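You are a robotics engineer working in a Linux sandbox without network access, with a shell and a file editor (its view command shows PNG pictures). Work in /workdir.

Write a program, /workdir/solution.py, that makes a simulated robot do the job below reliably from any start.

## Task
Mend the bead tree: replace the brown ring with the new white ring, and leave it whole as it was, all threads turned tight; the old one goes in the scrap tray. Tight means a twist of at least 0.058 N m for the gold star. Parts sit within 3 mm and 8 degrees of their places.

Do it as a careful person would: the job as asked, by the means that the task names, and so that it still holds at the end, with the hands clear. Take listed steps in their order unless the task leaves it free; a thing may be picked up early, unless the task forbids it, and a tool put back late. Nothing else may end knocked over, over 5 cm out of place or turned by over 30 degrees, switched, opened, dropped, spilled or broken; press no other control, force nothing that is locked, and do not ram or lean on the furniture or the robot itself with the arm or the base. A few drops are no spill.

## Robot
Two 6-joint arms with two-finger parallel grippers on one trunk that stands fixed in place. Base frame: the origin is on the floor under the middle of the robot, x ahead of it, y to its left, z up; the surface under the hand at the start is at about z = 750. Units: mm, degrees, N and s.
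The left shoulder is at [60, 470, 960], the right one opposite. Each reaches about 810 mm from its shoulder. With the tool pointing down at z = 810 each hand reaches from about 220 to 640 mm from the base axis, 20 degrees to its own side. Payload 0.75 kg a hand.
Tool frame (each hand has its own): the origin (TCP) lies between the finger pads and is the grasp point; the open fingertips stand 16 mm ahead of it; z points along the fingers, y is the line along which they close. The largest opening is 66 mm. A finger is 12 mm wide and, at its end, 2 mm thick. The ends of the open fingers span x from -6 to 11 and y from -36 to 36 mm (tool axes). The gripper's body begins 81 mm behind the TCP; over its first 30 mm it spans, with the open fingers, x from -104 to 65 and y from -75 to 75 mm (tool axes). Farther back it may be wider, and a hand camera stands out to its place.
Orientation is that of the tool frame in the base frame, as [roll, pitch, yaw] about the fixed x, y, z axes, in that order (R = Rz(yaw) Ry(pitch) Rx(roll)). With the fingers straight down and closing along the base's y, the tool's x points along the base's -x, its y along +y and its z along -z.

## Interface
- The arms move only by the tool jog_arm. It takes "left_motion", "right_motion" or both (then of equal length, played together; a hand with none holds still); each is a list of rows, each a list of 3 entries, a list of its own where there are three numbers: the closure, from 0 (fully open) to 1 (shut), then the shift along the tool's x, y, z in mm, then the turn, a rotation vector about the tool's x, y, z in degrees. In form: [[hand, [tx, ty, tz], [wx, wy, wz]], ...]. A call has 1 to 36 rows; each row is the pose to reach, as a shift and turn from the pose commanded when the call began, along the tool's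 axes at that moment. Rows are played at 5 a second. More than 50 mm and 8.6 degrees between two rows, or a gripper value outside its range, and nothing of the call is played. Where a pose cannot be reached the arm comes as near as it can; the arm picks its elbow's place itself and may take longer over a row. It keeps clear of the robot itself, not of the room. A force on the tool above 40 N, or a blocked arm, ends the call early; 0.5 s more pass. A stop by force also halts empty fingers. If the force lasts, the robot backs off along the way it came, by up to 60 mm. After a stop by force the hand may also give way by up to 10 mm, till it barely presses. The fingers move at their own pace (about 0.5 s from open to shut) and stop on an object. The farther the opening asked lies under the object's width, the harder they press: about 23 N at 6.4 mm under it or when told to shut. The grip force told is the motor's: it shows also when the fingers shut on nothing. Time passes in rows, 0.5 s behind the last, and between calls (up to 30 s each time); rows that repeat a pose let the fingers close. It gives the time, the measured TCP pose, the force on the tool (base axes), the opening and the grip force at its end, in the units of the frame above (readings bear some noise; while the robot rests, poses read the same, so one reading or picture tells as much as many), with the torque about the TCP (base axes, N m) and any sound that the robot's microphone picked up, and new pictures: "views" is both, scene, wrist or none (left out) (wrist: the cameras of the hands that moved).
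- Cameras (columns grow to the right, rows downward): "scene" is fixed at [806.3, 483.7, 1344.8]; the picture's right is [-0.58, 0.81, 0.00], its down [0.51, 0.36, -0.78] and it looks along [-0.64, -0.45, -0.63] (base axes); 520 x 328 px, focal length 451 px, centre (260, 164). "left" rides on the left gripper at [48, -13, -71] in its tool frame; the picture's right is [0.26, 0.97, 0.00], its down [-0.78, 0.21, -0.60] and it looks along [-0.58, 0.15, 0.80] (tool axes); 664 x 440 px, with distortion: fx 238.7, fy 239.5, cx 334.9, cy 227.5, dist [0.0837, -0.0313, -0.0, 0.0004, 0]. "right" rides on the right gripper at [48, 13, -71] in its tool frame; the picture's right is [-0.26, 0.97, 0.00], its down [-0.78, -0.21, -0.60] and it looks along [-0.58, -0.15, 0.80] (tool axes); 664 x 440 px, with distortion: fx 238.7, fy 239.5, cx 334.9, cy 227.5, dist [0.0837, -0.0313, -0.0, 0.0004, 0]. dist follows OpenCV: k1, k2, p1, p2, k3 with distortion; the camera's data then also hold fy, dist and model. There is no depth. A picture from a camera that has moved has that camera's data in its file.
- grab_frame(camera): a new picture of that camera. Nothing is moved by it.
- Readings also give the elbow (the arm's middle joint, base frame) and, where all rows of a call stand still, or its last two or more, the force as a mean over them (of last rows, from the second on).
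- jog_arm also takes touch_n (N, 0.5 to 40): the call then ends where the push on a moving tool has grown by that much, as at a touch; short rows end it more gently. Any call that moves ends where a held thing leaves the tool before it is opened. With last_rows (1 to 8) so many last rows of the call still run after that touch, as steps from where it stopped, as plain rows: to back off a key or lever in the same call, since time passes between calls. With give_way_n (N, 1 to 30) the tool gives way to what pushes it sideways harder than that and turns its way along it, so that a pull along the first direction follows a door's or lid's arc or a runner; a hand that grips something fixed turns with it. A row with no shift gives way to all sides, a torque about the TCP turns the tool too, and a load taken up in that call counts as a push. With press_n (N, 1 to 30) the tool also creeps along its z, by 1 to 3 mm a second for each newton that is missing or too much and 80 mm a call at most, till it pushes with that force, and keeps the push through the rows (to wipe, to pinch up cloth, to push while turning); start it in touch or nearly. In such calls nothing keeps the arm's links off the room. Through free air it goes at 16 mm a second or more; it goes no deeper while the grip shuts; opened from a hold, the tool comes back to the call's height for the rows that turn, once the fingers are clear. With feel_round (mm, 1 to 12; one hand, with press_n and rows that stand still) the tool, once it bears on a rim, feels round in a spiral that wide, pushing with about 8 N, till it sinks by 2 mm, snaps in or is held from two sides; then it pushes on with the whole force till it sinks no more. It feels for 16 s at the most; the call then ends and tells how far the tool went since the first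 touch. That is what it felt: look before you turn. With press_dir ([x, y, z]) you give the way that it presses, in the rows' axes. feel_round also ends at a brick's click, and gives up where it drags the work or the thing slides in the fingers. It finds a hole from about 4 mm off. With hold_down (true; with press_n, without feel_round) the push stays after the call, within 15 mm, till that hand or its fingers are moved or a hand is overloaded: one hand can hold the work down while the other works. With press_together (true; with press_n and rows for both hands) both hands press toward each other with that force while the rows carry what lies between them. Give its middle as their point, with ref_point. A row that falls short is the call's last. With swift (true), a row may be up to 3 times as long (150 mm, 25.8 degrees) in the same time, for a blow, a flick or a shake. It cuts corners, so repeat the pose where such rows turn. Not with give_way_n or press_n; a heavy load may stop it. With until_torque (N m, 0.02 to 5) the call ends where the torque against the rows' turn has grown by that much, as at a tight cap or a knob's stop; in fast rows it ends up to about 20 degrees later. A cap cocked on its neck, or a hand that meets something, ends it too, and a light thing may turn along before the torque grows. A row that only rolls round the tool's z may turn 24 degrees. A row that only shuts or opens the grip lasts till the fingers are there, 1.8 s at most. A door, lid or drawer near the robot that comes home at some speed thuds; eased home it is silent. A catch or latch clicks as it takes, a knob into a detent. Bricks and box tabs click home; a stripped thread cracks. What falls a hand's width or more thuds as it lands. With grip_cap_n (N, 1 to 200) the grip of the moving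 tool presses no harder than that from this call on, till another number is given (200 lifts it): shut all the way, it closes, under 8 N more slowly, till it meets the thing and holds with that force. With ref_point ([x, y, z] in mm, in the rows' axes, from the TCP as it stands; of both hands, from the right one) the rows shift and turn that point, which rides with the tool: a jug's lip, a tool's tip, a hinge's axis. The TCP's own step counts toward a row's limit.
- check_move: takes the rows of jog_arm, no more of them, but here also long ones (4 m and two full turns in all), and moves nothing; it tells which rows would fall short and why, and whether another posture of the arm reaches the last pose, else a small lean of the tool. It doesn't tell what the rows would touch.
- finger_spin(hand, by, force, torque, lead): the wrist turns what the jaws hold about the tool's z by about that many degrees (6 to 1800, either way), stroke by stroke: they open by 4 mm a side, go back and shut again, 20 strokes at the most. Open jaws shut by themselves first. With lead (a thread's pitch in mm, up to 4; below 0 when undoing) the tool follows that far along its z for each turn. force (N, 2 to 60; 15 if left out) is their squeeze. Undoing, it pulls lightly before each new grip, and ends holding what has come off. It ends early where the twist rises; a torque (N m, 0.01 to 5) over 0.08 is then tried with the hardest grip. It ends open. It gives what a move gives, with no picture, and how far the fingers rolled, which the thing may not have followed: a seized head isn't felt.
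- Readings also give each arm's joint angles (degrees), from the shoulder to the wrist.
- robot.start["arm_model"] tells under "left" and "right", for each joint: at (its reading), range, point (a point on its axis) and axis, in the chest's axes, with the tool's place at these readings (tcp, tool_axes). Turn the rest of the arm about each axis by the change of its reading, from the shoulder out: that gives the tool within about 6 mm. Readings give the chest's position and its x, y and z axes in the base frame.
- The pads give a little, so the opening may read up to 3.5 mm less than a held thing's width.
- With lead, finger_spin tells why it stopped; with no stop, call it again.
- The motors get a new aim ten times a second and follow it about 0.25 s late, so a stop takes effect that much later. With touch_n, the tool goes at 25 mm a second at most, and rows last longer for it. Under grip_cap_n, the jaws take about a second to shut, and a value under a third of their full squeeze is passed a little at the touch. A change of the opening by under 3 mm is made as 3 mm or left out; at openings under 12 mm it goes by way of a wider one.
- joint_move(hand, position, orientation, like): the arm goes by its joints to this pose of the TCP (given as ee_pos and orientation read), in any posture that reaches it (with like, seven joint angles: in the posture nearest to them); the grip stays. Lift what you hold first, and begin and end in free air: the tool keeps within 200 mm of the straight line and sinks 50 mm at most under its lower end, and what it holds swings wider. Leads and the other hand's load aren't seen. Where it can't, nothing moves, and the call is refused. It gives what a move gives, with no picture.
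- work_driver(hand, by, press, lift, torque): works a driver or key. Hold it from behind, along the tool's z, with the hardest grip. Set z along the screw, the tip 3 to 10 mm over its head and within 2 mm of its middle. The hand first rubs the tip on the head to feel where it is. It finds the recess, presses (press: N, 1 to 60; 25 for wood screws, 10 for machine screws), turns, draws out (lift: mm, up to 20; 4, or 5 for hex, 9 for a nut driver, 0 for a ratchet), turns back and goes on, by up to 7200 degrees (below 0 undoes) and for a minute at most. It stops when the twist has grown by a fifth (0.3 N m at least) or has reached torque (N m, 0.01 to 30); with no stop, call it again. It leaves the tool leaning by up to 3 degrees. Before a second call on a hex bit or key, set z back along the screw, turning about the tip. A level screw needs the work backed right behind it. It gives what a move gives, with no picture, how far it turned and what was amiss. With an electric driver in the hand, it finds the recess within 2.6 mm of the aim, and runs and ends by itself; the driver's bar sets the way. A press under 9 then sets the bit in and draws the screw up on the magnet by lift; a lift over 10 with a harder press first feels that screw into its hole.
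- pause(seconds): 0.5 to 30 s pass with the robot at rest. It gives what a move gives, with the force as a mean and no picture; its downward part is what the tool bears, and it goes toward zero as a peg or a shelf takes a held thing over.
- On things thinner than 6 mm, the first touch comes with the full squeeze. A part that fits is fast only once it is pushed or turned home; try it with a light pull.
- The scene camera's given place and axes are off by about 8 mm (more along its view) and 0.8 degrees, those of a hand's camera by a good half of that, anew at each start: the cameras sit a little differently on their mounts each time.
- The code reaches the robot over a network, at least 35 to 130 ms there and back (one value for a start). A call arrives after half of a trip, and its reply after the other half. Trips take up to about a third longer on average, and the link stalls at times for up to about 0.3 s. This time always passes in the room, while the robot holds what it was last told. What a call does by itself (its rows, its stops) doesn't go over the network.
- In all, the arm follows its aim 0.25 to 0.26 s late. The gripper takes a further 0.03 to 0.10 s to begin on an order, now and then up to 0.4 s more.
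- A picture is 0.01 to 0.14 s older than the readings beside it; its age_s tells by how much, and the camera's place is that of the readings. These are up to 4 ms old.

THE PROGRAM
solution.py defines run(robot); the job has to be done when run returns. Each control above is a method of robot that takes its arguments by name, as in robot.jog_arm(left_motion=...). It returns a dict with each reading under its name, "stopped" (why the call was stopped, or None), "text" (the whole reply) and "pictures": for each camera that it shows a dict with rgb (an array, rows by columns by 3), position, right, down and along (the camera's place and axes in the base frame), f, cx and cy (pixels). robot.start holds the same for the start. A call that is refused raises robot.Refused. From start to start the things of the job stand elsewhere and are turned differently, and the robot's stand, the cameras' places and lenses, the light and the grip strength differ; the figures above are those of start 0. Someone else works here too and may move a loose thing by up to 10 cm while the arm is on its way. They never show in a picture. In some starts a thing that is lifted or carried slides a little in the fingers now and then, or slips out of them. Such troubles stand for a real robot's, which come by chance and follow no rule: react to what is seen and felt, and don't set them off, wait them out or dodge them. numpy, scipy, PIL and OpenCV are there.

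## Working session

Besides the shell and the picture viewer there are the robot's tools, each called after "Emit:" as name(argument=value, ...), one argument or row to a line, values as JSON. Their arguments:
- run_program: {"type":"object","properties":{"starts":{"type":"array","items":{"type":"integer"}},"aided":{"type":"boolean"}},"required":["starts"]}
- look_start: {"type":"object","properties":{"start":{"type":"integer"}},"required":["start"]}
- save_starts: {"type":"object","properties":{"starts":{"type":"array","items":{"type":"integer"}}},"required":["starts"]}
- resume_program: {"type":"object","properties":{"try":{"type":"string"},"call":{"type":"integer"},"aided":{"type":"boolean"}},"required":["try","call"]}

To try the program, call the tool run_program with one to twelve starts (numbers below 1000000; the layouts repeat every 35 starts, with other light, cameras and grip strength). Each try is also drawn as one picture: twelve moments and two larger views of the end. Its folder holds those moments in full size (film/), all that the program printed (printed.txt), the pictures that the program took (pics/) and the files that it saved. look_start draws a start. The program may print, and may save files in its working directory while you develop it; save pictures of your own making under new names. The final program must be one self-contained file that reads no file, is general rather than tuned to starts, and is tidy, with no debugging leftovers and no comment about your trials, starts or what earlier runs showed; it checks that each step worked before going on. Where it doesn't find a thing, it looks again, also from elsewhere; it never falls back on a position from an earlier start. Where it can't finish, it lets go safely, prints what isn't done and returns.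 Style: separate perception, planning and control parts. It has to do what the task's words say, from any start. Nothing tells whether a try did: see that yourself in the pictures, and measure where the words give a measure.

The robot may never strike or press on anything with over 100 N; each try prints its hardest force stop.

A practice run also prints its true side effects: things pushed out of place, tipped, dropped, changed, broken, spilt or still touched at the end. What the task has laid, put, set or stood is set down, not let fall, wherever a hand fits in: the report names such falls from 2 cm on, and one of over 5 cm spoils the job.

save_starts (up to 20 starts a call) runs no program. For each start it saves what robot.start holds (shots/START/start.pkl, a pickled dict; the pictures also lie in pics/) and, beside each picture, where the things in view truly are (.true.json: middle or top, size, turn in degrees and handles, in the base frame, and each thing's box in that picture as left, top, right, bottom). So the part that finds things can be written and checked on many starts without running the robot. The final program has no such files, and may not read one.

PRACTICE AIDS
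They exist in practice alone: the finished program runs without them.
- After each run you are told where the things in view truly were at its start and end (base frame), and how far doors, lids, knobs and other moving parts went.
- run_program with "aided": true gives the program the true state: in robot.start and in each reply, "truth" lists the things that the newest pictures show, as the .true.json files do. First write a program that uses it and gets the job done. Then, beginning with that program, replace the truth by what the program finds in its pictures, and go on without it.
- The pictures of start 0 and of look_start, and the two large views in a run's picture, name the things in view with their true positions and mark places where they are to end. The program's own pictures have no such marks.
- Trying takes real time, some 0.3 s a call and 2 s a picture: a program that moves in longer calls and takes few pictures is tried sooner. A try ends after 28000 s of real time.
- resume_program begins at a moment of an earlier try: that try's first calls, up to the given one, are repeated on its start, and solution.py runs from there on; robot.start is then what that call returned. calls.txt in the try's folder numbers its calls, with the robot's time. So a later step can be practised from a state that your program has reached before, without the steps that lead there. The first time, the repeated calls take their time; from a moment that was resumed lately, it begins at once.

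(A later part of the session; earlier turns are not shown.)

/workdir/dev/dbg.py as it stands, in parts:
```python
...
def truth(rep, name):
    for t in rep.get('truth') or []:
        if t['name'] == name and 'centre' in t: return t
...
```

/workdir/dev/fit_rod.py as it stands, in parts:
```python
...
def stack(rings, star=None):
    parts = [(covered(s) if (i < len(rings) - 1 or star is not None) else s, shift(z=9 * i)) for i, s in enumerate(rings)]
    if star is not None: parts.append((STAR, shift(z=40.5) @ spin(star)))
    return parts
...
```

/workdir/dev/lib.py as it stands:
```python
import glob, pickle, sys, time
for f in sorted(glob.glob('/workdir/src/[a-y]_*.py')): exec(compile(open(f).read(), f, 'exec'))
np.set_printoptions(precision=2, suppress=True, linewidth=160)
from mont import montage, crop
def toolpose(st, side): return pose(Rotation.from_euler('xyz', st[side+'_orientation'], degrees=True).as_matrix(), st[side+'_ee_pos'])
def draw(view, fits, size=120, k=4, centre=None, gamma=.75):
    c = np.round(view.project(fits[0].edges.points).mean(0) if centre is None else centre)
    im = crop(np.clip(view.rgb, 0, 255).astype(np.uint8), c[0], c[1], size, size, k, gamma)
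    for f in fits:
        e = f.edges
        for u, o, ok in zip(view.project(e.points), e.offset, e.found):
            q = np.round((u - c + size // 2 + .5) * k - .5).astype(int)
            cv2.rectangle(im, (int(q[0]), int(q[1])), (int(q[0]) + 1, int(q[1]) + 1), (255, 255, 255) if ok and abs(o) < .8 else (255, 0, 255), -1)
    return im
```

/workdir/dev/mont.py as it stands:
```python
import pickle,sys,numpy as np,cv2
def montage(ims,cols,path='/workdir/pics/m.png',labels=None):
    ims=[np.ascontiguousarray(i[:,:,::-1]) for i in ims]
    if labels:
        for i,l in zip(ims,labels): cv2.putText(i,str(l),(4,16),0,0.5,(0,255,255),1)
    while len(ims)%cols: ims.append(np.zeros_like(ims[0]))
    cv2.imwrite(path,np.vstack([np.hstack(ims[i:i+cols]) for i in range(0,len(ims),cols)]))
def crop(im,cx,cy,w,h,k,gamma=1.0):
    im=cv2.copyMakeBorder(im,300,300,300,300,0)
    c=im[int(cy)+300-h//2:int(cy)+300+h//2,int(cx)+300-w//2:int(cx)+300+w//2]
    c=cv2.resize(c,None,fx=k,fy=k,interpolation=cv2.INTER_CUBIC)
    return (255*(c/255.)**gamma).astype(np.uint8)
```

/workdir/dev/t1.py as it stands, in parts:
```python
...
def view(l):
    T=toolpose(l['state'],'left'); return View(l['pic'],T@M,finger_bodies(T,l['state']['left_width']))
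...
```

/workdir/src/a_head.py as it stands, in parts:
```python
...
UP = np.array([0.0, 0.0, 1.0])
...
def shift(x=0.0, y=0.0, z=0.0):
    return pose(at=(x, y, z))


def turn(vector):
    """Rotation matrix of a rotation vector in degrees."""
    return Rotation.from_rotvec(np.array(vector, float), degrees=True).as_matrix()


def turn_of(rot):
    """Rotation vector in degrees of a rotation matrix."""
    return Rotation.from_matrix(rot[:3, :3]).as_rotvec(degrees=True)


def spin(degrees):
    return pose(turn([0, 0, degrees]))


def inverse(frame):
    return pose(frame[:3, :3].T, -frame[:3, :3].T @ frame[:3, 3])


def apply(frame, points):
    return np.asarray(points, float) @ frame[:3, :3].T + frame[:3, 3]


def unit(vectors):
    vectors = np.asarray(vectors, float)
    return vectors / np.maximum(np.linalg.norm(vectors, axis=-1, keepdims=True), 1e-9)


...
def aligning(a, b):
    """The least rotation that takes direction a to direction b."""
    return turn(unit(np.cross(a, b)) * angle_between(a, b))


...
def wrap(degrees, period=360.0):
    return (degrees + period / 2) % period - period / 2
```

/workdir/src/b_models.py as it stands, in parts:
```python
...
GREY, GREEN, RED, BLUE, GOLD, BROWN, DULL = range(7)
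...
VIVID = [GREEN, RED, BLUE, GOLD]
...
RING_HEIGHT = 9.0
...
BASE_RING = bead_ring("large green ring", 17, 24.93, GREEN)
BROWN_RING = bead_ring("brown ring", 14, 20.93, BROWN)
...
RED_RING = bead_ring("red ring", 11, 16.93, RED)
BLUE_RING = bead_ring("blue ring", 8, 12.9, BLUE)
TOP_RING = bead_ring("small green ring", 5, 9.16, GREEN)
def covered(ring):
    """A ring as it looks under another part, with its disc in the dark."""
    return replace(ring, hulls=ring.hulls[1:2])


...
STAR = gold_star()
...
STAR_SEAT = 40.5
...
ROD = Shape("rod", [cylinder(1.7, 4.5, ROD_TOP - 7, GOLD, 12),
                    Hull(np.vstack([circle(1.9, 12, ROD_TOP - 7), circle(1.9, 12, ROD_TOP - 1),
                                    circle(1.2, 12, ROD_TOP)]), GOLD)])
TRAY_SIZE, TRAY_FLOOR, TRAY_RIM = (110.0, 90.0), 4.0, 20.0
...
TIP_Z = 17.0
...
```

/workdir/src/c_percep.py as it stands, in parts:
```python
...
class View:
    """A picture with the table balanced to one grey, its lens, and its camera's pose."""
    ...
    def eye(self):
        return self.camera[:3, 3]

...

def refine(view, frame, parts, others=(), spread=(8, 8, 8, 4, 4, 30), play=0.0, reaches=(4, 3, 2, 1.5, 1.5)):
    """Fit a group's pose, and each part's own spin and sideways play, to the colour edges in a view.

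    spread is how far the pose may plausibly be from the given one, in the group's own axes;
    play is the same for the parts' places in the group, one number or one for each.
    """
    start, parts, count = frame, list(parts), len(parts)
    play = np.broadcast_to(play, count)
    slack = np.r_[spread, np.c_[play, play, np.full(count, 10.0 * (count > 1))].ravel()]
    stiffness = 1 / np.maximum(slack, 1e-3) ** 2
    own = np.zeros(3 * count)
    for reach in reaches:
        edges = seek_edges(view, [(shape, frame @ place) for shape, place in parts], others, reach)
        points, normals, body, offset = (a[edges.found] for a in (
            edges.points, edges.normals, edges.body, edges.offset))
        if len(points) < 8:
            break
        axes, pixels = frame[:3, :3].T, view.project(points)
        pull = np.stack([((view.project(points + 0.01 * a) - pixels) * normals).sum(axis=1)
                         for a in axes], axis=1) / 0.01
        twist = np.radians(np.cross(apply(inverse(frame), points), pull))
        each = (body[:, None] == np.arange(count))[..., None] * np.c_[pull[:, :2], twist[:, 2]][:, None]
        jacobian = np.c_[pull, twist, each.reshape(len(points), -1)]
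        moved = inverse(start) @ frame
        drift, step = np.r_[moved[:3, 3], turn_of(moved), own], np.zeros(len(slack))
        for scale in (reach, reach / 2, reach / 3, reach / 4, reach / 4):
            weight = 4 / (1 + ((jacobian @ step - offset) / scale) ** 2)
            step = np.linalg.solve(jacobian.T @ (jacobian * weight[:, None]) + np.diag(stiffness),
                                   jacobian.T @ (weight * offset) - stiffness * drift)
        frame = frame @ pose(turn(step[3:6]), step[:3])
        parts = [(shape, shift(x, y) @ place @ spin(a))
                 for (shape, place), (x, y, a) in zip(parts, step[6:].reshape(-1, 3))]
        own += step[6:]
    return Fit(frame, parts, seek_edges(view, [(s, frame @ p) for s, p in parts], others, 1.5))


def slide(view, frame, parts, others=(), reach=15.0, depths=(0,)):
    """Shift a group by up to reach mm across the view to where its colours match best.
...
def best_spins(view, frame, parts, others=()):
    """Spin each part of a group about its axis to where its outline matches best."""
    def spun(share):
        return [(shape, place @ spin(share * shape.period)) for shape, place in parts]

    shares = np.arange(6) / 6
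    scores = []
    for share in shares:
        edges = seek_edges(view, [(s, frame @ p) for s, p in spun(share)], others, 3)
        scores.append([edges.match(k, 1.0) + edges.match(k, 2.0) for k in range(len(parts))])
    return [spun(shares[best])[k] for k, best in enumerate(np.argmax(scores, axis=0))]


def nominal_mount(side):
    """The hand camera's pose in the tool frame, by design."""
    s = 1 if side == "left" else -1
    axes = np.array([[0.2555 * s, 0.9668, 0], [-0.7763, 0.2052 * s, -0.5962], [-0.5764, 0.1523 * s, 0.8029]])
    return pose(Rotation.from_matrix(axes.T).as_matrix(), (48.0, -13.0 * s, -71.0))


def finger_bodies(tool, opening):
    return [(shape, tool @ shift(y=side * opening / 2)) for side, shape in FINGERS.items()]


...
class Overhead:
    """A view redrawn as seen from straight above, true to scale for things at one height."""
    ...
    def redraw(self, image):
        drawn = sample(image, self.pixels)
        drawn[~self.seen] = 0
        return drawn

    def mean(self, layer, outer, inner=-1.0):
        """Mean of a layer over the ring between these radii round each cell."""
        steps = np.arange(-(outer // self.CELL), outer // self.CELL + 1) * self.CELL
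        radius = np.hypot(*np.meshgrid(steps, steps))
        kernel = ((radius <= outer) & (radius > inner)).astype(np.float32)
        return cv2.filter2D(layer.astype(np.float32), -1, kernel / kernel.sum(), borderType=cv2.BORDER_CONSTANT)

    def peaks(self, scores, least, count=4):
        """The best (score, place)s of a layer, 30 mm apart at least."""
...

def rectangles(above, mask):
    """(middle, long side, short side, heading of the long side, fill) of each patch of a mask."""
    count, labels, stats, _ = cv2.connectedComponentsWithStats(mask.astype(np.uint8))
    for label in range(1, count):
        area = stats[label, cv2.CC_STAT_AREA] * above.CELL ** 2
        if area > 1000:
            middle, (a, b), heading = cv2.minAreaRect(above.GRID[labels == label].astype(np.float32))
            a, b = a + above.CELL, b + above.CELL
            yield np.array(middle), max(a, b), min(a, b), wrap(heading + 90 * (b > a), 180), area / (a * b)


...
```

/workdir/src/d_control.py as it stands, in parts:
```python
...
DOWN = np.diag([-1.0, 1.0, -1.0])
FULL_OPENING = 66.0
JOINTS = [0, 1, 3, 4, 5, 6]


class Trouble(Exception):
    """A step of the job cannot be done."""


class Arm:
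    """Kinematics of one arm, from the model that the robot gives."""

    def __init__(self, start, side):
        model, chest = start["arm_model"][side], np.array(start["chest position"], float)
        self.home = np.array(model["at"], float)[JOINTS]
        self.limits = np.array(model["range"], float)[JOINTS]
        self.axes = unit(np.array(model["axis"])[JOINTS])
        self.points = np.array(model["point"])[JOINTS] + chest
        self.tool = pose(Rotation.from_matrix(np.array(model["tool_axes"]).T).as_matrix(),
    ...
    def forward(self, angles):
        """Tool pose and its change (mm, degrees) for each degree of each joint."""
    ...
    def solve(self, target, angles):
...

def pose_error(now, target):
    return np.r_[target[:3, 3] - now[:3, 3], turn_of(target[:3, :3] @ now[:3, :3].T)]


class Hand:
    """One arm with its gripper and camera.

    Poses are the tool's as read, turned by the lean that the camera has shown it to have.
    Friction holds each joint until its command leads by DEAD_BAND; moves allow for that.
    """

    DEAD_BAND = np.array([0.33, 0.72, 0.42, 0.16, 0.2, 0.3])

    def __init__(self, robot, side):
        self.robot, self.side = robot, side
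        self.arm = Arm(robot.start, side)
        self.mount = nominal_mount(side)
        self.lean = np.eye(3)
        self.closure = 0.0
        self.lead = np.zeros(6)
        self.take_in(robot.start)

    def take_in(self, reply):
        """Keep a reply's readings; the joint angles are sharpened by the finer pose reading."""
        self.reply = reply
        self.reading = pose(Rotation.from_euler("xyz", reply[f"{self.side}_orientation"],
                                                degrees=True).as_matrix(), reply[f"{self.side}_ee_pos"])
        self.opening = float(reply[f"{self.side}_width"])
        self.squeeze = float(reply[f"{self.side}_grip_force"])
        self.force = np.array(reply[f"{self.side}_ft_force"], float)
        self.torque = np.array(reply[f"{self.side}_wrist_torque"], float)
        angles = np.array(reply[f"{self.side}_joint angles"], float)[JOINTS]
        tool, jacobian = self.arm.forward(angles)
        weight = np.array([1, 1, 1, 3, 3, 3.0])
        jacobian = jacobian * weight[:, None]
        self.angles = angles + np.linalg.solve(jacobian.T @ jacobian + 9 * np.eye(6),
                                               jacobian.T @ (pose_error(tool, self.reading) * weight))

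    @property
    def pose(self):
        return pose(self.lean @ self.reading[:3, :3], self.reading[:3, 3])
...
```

View /workdir/pics/m.png

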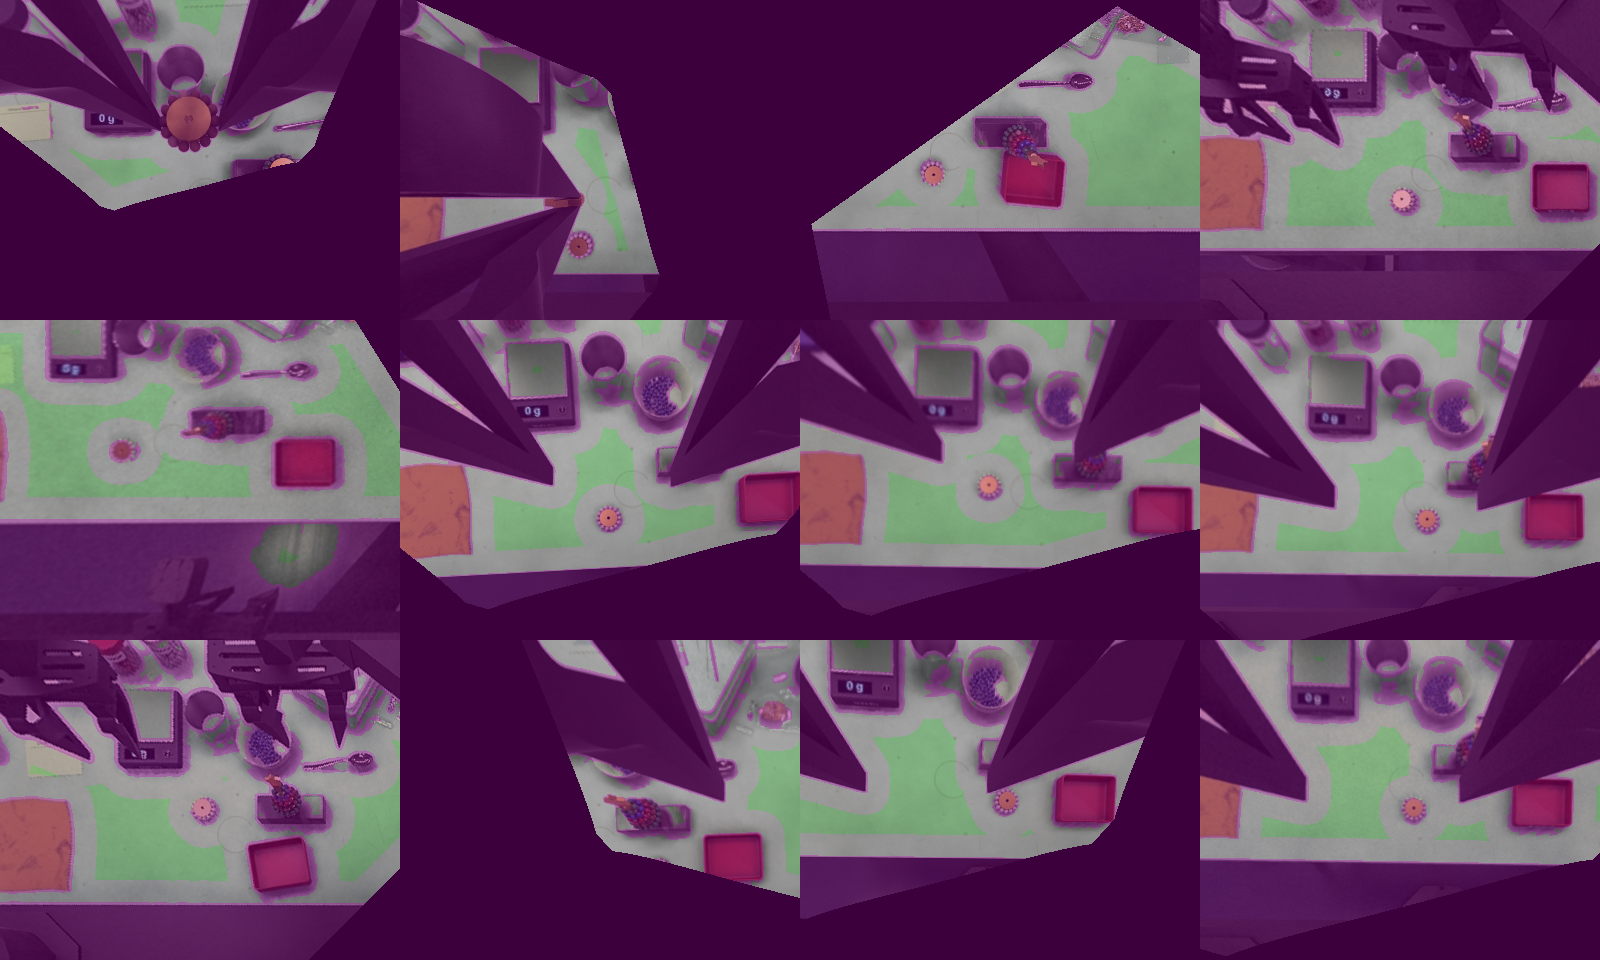

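```bash
cd /workdir; python3 - <<'E'
s=open('src/c_percep.py').read()
# refine: own play in x, y, z
s=s.replace('''def refine(view, frame, parts, others=(), spread=(8, 8, 8, 4, 4, 30), play=0.0, reaches=(4, 3, 2, 1.5, 1.5)):
    """Fit a group's pose, and each part's own spin and sideways play, to the colour edges in a view.

    spread is how far the pose may plausibly be from the given one, in the group's own axes;
    play is the same for the parts' places in the group, one number or one for each.
    """
    start, parts, count = frame, list(parts), len(parts)
    play = np.broadcast_to(play, count)
    slack = np.r_[spread, np.c_[play, play, np.full(count, 10.0 * (count > 1))].ravel()]
    stiffness = 1 / np.maximum(slack, 1e-3) ** 2
    own = np.zeros(3 * count)
''','''def refine(view, frame, parts, others=(), spread=(8, 8, 8, 4, 4, 30), play=0.0, reaches=(4, 3, 2, 1.5, 1.5)):
    """Fit a group's pose, and each part's place in it, to the colour edges in a view.

    spread is how far the pose may plausibly be from the given one, in the group's own axes;
    play is the same for each part's x, y, z and spin.
    """
    start, parts, count = frame, list(parts), len(parts)
    slack = np.r_[spread, np.broadcast_to(play, (count, 4)).ravel()]
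    stiffness = 1 / np.maximum(slack, 1e-3) ** 2
    own = np.zeros(4 * count)
''')
s=s.replace("np.c_[pull[:, :2], twist[:, 2]][:, None]","np.c_[pull, twist[:, 2]][:, None]")
s=s.replace('''shift(x, y) @ place @ spin(a))
                 for (shape, place), (x, y, a) in zip(parts, step[6:].reshape(-1, 3))]''','''shift(x, y, z) @ place @ spin(a))
                 for (shape, place), (x, y, z, a) in zip(parts, step[6:].reshape(-1, 4))]''')
s=s.replace("shares = np.arange(6) / 6","shares = np.arange(8) / 8")
a=s.index('def rectangles(')
s=s[:a]+'''def spot_stars(view, table):
    """(score, place)s of small gold things without beads round them."""
    above = Overhead(view, table + 15)
    gold, beads = above.colours[GOLD], sum(above.colours[colour] for colour in (GREEN, RED, BLUE))
    scores = 1.5 * above.mean(gold, 9) - 3 * above.mean(gold, 30, 15) - 3 * above.mean(beads, 18)
    return above.peaks(scores, 0.3)


def spot_tray(view, table):
    """The pose of the red tray's floor (x along its length), or None; it may be partly hidden."""
    above, best = Overhead(view, table + TRAY_RIM - 4), (0.3, None)
    red = above.colours[RED]
    plain = ((above.grey > 0.5) & (sum(above.colours.values()) < 0.1)).astype(np.float32)
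    cells = np.stack(np.meshgrid(*[np.arange(-42, 43) * above.CELL] * 2, indexing="ij"), axis=-1)
    for heading in range(0, 180, 6):
        outside = (abs(cells @ turn([0, 0, heading])[:2, :2]) - np.array(TRAY_SIZE) / 2).max(axis=-1)
        within = np.clip(0.5 - outside / above.CELL, 0, 1).astype(np.float32)
        border = (1 - within) * (outside < 14)
        scores = (cv2.filter2D(red - 0.7 * plain, -1, within, borderType=cv2.BORDER_CONSTANT)
                  + cv2.filter2D(0.1 * plain - red, -1, border, borderType=cv2.BORDER_CONSTANT)) / within.sum()
        if scores.max() > best[0]:
            place = above.GRID.reshape(-1, 2)[scores.argmax()]
            best = (scores.max(), shift(*place, table + TRAY_FLOOR) @ spin(heading))
    return best[1]


class Clearance:
    """How far each place on the table lies from anything that isn't plain table in a view."""

    def __init__(self, view, table, ignored=None, radius=0.0):
        above = Overhead(view, table)
        shade = cv2.GaussianBlur(np.log(view.grey + 10), (0, 0), 1.0)
        slope = np.hypot(cv2.Sobel(shade, -1, 1, 0), cv2.Sobel(shade, -1, 0, 1)) / 8
        tint = np.linalg.norm(view.tint, axis=2) / (view.grey + 10)
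        plain = (above.grey > 0.5) & (above.redraw(slope) < 0.045) & (above.redraw(tint) < 0.16)
        if ignored is not None:
            plain |= np.linalg.norm(above.GRID - ignored, axis=2) < radius
        marks = cv2.morphologyEx((~plain).astype(np.uint8), cv2.MORPH_CLOSE, np.ones((3, 3)))
        _, labels, stats, _ = cv2.connectedComponentsWithStats(marks)
        free = (marks == 0) | (stats[labels, cv2.CC_STAT_AREA] <= 20)
        _, labels, stats, _ = cv2.connectedComponentsWithStats(free.astype(np.uint8), connectivity=4)
        largest = np.argmax(np.r_[-1, stats[1:, cv2.CC_STAT_AREA]])
        self.map = cv2.distanceTransform((free & (labels == largest)).astype(np.uint8), cv2.DIST_L2, 5) * above.CELL

    def at(self, points):
        cells = np.round((np.asarray(points)[..., :2] - Overhead.GRID[0, 0]) / Overhead.CELL).astype(int)
        cells = np.clip(cells, 0, np.array(self.map.shape) - 1)
        return self.map[cells[..., 0], cells[..., 1]]


def fit_loose(view, shape, at, reach=12.0):
    """Fit a ring or the star that stands level near a point, at whatever turn."""
    parts, fits = [(shape, np.eye(4))], []
    for heading in range(0, 180, 30) if shape is STAR else (0,):
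        frame, _ = slide(view, shift(*at) @ spin(heading), parts, reach=reach, depths=(-8, 0, 8))
        frame = frame @ best_spins(view, frame, parts)[0][1] if shape.ball_colour in VIVID else frame
        fits.append(refine(view, frame, parts, spread=(5, 5, 5, 2, 2, 20)))
    return max(fits, key=lambda fit: fit.match)


class Tree:
    """What is on the rod, from the bottom up, and where the whole stands."""

    def __init__(self, frame):
        rings = (BASE_RING, BROWN_RING, RED_RING, BLUE_RING, TOP_RING)
        self.frame = frame
        self.parts = [(ring, shift(z=RING_HEIGHT * k)) for k, ring in enumerate(rings)]
        self.parts.append((STAR, shift(z=STAR_SEAT)))

    @property
    def at(self):
        return self.frame[:3, 3]

    @property
    def top(self):
        return self.parts[-1][0]

    @property
    def top_frame(self):
        return self.frame @ self.parts[-1][1]

    @property
    def model(self):
        """The parts as they look, with the rod where it shows."""
        shown = [(covered(shape), place) for shape, place in self.parts[:-1]] + self.parts[-1:]
        return shown if self.top is STAR else shown + [(ROD, np.eye(4))]

    @property
    def bodies(self):
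        return [(shape, self.frame @ place) for shape, place in self.model]

    def on_rod(self, height):
        return apply(self.frame, [0, 0, height])

    def survey(self, view, reach, tilt):
        """Fit the tree and the places of its parts to a clear view."""
        frame, _ = slide(view, self.frame, self.model, reach=reach, depths=(-reach / 2, 0, reach / 2))
        parts = [(shape, shift(z=place[2, 3]) @ pose(place[:3, :3])) for shape, place in self.model]
        play = [(0.3, 0.3, 1.5, 10) if shape is STAR else (0, 0, 0, 0) if shape is ROD else (0.5, 0.5, 0, 10)
                for shape, _ in parts]
        spread = (8, 8, 8, tilt, tilt, 0)
        frame = refine(view, frame, best_spins(view, frame, parts), (), spread, (0, 0, 0, 10)).frame
        return refine(view, frame, best_spins(view, frame, parts), (), spread, play)

    def track(self, view, others=(), reach=0.0):
        """Fit the upright tree as one piece to a view in which other bodies hide some of it."""
        frame = slide(view, self.frame, self.model, others, reach)[0] if reach else self.frame
        return refine(view, frame, self.model, others, (4, 4, 1.5, 0, 0, 5), reaches=(3, 2, 1.5, 1.5))

    def accept(self, fit):
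        self.frame = fit.frame
        self.parts = [(shape, place) for (shape, _), (_, place) in zip(self.parts, fit.parts)]
'''
open('src/c_percep.py','w').write(s)

s=open('src/d_control.py').read()
a=s.index('def pose_error')
s=s[:a]+'''def pose_error(now, target):
    return np.r_[target[:3, 3] - now[:3, 3], turn_of(target[:3, :3] @ now[:3, :3].T)]


class Hand:
    """One arm with its gripper and camera.

    Poses are the tool's as read, turned by the lean that the camera has shown it to have.
    Friction holds each joint until its command leads by DEAD_BAND; moves allow for that.
    """

    DEAD_BAND = np.array([0.33, 0.72, 0.42, 0.16, 0.2, 0.3])
    ROLL_LIMIT = 170.0

    def __init__(self, robot, side):
        self.robot, self.side = robot, side
        self.arm = Arm(robot.start, side)
        self.mount = nominal_mount(side)
        self.lean = np.eye(3)
        self.closure = 0.0
        self.lead = np.zeros(6)
        self.take_in(robot.start)

    def take_in(self, reply):
        """Keep a reply's readings; the joint angles are sharpened by the finer pose reading."""
        self.reply = reply
        self.reading = pose(Rotation.from_euler("xyz", reply[f"{self.side}_orientation"],
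                                                degrees=True).as_matrix(), reply[f"{self.side}_ee_pos"])
        self.opening = float(reply[f"{self.side}_width"])
        angles = np.array(reply[f"{self.side}_joint angles"], float)[JOINTS]
        tool, jacobian = self.arm.forward(angles)
        weight = np.array([1, 1, 1, 3, 3, 3.0])
        jacobian = jacobian * weight[:, None]
        self.angles = angles + np.linalg.solve(jacobian.T @ jacobian + 9 * np.eye(6),
                                               jacobian.T @ (pose_error(tool, self.reading) * weight))

    @property
    def pose(self):
        return pose(self.lean @ self.reading[:3, :3], self.reading[:3, 3])

    @property
    def roll_angle(self):
        return self.angles[5]

    def as_read(self, target):
        return pose(self.lean.T @ target[:3, :3], target[:3, 3])

    def picture(self):
        return self.robot.grab_frame(camera=self.side)["pictures"][self.side]

    def look(self):
        return View(self.picture(), self.pose @ self.mount, finger_bodies(self.pose, self.opening))

    def spare_reach(self, target):
        return self.arm.spare_reach(self.as_read(target))

    def within_reach(self, target, point=FINGERTIPS, spare=2.5):
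        """A pose leant about a point of the tool just far enough for the arm to reach it."""
        pivot = apply(target, point)
        axis = unit(np.cross(UP, self.arm.shoulder - pivot))
        for angle in np.arange(0, 45, 0.25):
            leant = shift(*pivot) @ pose(turn(angle * axis)) @ shift(*-pivot) @ target
            if self.spare_reach(leant) >= spare:
                return leant
        raise Trouble("a place is out of reach")

    def play(self, rows, **options):
        """Send rows; a stop that wasn't asked for is a mishap."""
        self.take_in(self.robot.jog_arm(**{f"{self.side}_motion": rows}, **options))
        stopped = self.reply["stopped"]
        if stopped:
            self.lead = np.zeros(6)
            if "until_torque" not in options:
                raise Mishap(stopped)
        return bool(stopped)

    def command(self, aims):
        """Take the joint commands through these aims, one a row."""
        origin = inverse(self.arm.forward(self.angles + self.lead)[0])
        steps = [origin @ self.arm.forward(aim)[0] for aim in aims]
        self.play([[self.closure, step[:3, 3].tolist(), turn_of(step).tolist()] for step in steps])
        self.lead = np.clip(aims[-1] - self.angles, -self.DEAD_BAND - 2, self.DEAD_BAND + 2)

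    def follow(self, path):
        """Go through joint angles, each joint led by its dead band in the way that it goes."""
        lead, leads = np.zeros(6), []
        for step in np.diff(path, axis=0):
            going = (abs(step) > 1e-3) & (abs(path - path[0]).max(axis=0) > 0.025)
            lead = np.where(going, np.sign(step) * self.DEAD_BAND, lead)
            leads.append(lead)
        aims = list(path[1:] + leads)
        self.command([path[0] + leads[0]] + aims if len(aims) > 1 else aims)
        moved = abs(self.angles - path[0])
        trust = np.clip((moved - 0.15) / 4, 0, 0.7) + 0.15 * (moved > 0.15)
        self.lead += trust * (lead - self.lead)

    def line(self, target, pace):
        """Joint angles along the straight way to a pose, rolling the way that the wrist can."""
        start, goal = self.arm.forward(self.angles)[0], self.as_read(target)
        way = goal[:3, 3] - self.reading[:3, 3]
        swing = turn_of(aligning(self.reading[:3, 2], goal[:3, 2]))
        shortest = turn_of(self.reading[:3, :3].T @ turn(-swing) @ goal[:3, :3])[2]
        for twist in (shortest, shortest - np.copysign(360, shortest)):
            count = int(max(np.linalg.norm(way) / pace, np.linalg.norm([*swing, twist]) / 6.5)) + 1
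            path = [self.angles]
            for share in np.arange(1, count + 1) / count:
                rot = turn(share * swing) @ start[:3, :3] @ turn([0, 0, share * twist])
                path.append(self.arm.solve(pose(rot, start[:3, 3] + share * way), path[-1]))
            if abs(path[-1][5]) < self.ROLL_LIMIT + 4:
                return np.array(path)
        raise Mishap("the wrist cannot turn that far")

    def move(self, target, pace=25.0):
        """Go straight to a pose, pace mm a row."""
        target = self.within_reach(target)
        path = self.line(target, pace)
        while len(path) > 35:
            self.follow(path[:31])
            path = self.line(target, pace)
        self.follow(path)

    def rest(self, rows=1):
        """Bring the commands back to where the joints are, so that nothing creeps or pushes."""
        self.command([self.angles] * rows)

    def jacobian(self, point):
        jacobian = self.arm.forward(self.angles)[1]
        jacobian[:3] += np.radians(np.cross(jacobian[3:].T, self.reading[:3, :3] @ point)).T
        return jacobian

    def settle(self, target, across=0.6, along=0.8, tilt=1.0):
        """Nudge the fingertips to within these mm, and the tool's axes to within tilt, of a pose."""
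        target = self.within_reach(target)
        for _ in range(12):
            error = np.r_[apply(target, FINGERTIPS) - apply(self.pose, FINGERTIPS), pose_error(self.pose, target)[3:]]
            if np.linalg.norm(error[:2]) < across and abs(error[2]) < along and abs(error[3:]).max() < tilt:
                return
            if np.linalg.norm(error[:3]) > 6 or np.linalg.norm(error[3:]) > 3:
                self.move(target, 8.0)
            else:
                self.follow(np.array([self.angles, self.angles + self.nudge(error)]))

    def nudge(self, error):
        """The joint steps that best undo an error of the fingertips with few joints moving."""
        weight = np.array([1, 1, 0.7, 0.6, 0.6, 0.3])
        jacobian, error = self.jacobian(FINGERTIPS) * weight[:, None], error * weight
        unsteady = 0.07 ** 2 * (jacobian ** 2).sum(axis=0)
        best = (error @ error, np.zeros(6))
        for choice in range(1, 64):
            used = np.flatnonzero([choice >> k & 1 for k in range(6)])
            part = jacobian[:, used]
            step = np.zeros(6)
            step[used] = np.linalg.solve(part.T @ part + 0.05 * np.eye(len(used)), part.T @ error)
            cost = ((jacobian @ step - error) ** 2).sum() + 0.5 * unsteady[used].sum()
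            best = min(best, (cost, step), key=lambda option: option[0])
        return best[1]

    def lower(self, point, goal, step=1.5, give=4.5):
        """Go on down in small steps, the wrist steering a point of the tool toward a goal.

        Returns whether it got there; if not, something bears it and the command lies give mm deeper.
        """
        expected = apply(self.pose, point)[2]
        while True:
            error = goal - apply(self.pose, point)
            expected = min(expected, goal[2] - error[2] + 1)
            if error[2] > -0.4 or goal[2] - error[2] - expected > give:
                return error[2] > -0.4
            drop = np.clip(-error[2], 0.7, step)
            expected -= drop
            jacobian = self.jacobian(point)
            steps = np.linalg.solve(jacobian.T @ jacobian + 1e-3 * np.eye(6), -drop * jacobian[2])
            steps[3:5] += np.linalg.solve(jacobian[:2, 3:5], 0.7 * np.clip(error[:2], -2, 2))
            self.command([self.angles + self.lead + steps])

    def jaws(self, opening):
        self.closure = float(np.clip(1 - opening / FULL_OPENING, 0, 1))
        self.rest(3)

    def roll(self, degrees, pace=22.0, **options):
        """Turn the last joint alone, clockwise as seen from the wrist; tells whether a twist ended it."""
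        count = int(np.ceil(abs(degrees) / pace))
        return self.play([[self.closure, [0, 0, 0], [0, 0, degrees * (k + 1) / count]] for k in range(count)],
                         **options)
'''
s=s.replace('''class Arm:
''','''class Mishap(Exception):
    """A step went wrong and may be tried again."""


class Arm:
''').replace('''    """A step of the job cannot be done."""''','''    """The job cannot be finished."""''').replace("FULL_OPENING = 66.0\n","FULL_OPENING = 66.0\nFINGERTIPS = np.array([0.0, 0.0, TIP_Z])\n")
open('src/d_control.py','w').write(s)
E
cd dev; cat > t2.py <<'E'
from lib import *
sys.path.insert(0,'/workdir'); from tools_truth import truth
for s in range(35):
    st=pickle.load(open(f'/workdir/shots/{s}/start.pkl','rb')); T=truth(s)
    d=lambda n,sh:np.hypot(*(np.array(T[n]['centre'][:2])-sh))
    t=time.time(); f=spot_tray(View(st['pictures']['scene']),750); t=time.time()-t
    print(s,'L tree %.0f white %.0f tray %.0f'%tuple(d(n,[60,470]) for n in ('red bead ring','white ring','scrap tray')),'R tree %.0f'%d('red bead ring',[60,-470]),'w-t %.0f'%np.hypot(*(np.array(T['white ring']['centre'][:2])-T['red bead ring']['centre'][:2])),'tray err',f[:2,3]-T['scrap tray']['centre'][:2],'%.0f'%wrap(turn_of(f)[2]-T['scrap tray']['yaw'],180),'%.1fs'%t if s==0 else '')
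E
python3 t2.py
```

```text
0 L tree 524 white 379 tray 484 R tree 771 w-t 170 tray err [-16.  12.] -1 0.5s
1 L tree 519 white 301 tray 604 R tree 633 w-t 217 tray err [-2.  6.] 0 
2 L tree 589 white 558 tray 671 R tree 620 w-t 76 tray err [ 18. -36.] 0 
3 L tree 524 white 452 tray 570 R tree 771 w-t 85 tray err [6. 4.] 0 
4 L tree 481 white 450 tray 559 R tree 676 w-t 79 tray err [10.  8.] 0 
5 L tree 566 white 366 tray 602 R tree 800 w-t 234 tray err [-20.  -6.] 0 
6 L tree 481 white 436 tray 559 R tree 676 w-t 76 tray err [14.  6.] 0 
7 L tree 589 white 399 tray 671 R tree 620 w-t 194 tray err [-4.  2.] 0 
8 L tree 552 white 471 tray 626 R tree 660 w-t 192 tray err [10.  4.] 0 
9 L tree 589 white 403 tray 528 R tree 620 w-t 195 tray err [ -9. -12.] -1 
10 L tree 587 white 471 tray 652 R tree 690 w-t 188 tray err [0. 4.] 0 
11 L tree 594 white 447 tray 640 R tree 761 w-t 215 tray err [-2. 10.] 0 
12 L tree 519 white 378 tray 604 R tree 633 w-t 148 tray err [26. 14.] 0 
13 L tree 594 white 448 tray 640 R tree 761 w-t 149 tray err [-4. 10.] 0 
14 L tree 552 white 454 tray 626 R tree 660 w-t 100 tray err [ 4. -4.] 0 
15 L tree 589 white 462 tray 671 R tree 620 w-t 129 tray err [-2.  6.] -6 
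16 L tree 589 white 429 tray 671 R tree 620 w-t 198 tray err [ 4. 16.] 0 
17 L tree 558 white 466 tray 650 R tree 591 w-t 138 tray err [-2.  2.] 0 
18 L tree 558 white 411 tray 650 R tree 591 w-t 153 tray err [ 0. -4.] 0 
19 L tree 448 white 363 tray 539 R tree 653 w-t 111 tray err [ 2. -6.] 0 
20 L tree 587 white 450 tray 652 R tree 690 w-t 138 tray err [10. 18.] 0 
21 L tree 519 white 325 tray 604 R tree 633 w-t 205 tray err [-16. -16.] 0 
22 L tree 524 white 479 tray 570 R tree 771 w-t 154 tray err [ -6. -12.] 0 
23 L tree 589 white 522 tray 671 R tree 620 w-t 96 tray err [16.  2.] 0 
24 L tree 589 white 453 tray 671 R tree 620 w-t 136 tray err [ 6. -8.] 0 
25 L tree 484 white 325 tray 541 R tree 744 w-t 190 tray err [  0. -28.] 0 
26 L tree 552 white 344 tray 626 R tree 660 w-t 214 tray err [ -2. -10.] -6 
27 L tree 558 white 507 tray 650 R tree 591 w-t 90 tray err [12.  2.] 0 
28 L tree 488 white 413 tray 585 R tree 608 w-t 93 tray err [6. 0.] 0 
29 L tree 519 white 311 tray 604 R tree 633 w-t 209 tray err [-22.   4.] 0 
30 L tree 558 white 432 tray 481 R tree 591 w-t 178 tray err [ 3. -9.] 3 
31 L tree 517 white 332 tray 583 R tree 702 w-t 186 tray err [4. 4.] 0 
32 L tree 484 white 313 tray 425 R tree 744 w-t 171 tray err [13. 19.] 2 
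33 L tree 519 white 462 tray 604 R tree 633 w-t 98 tray err [-4. -2.] 0 
34 L tree 628 white 522 tray 716 R tree 581 w-t 120 tray err [ 2. 14.] 0 
```

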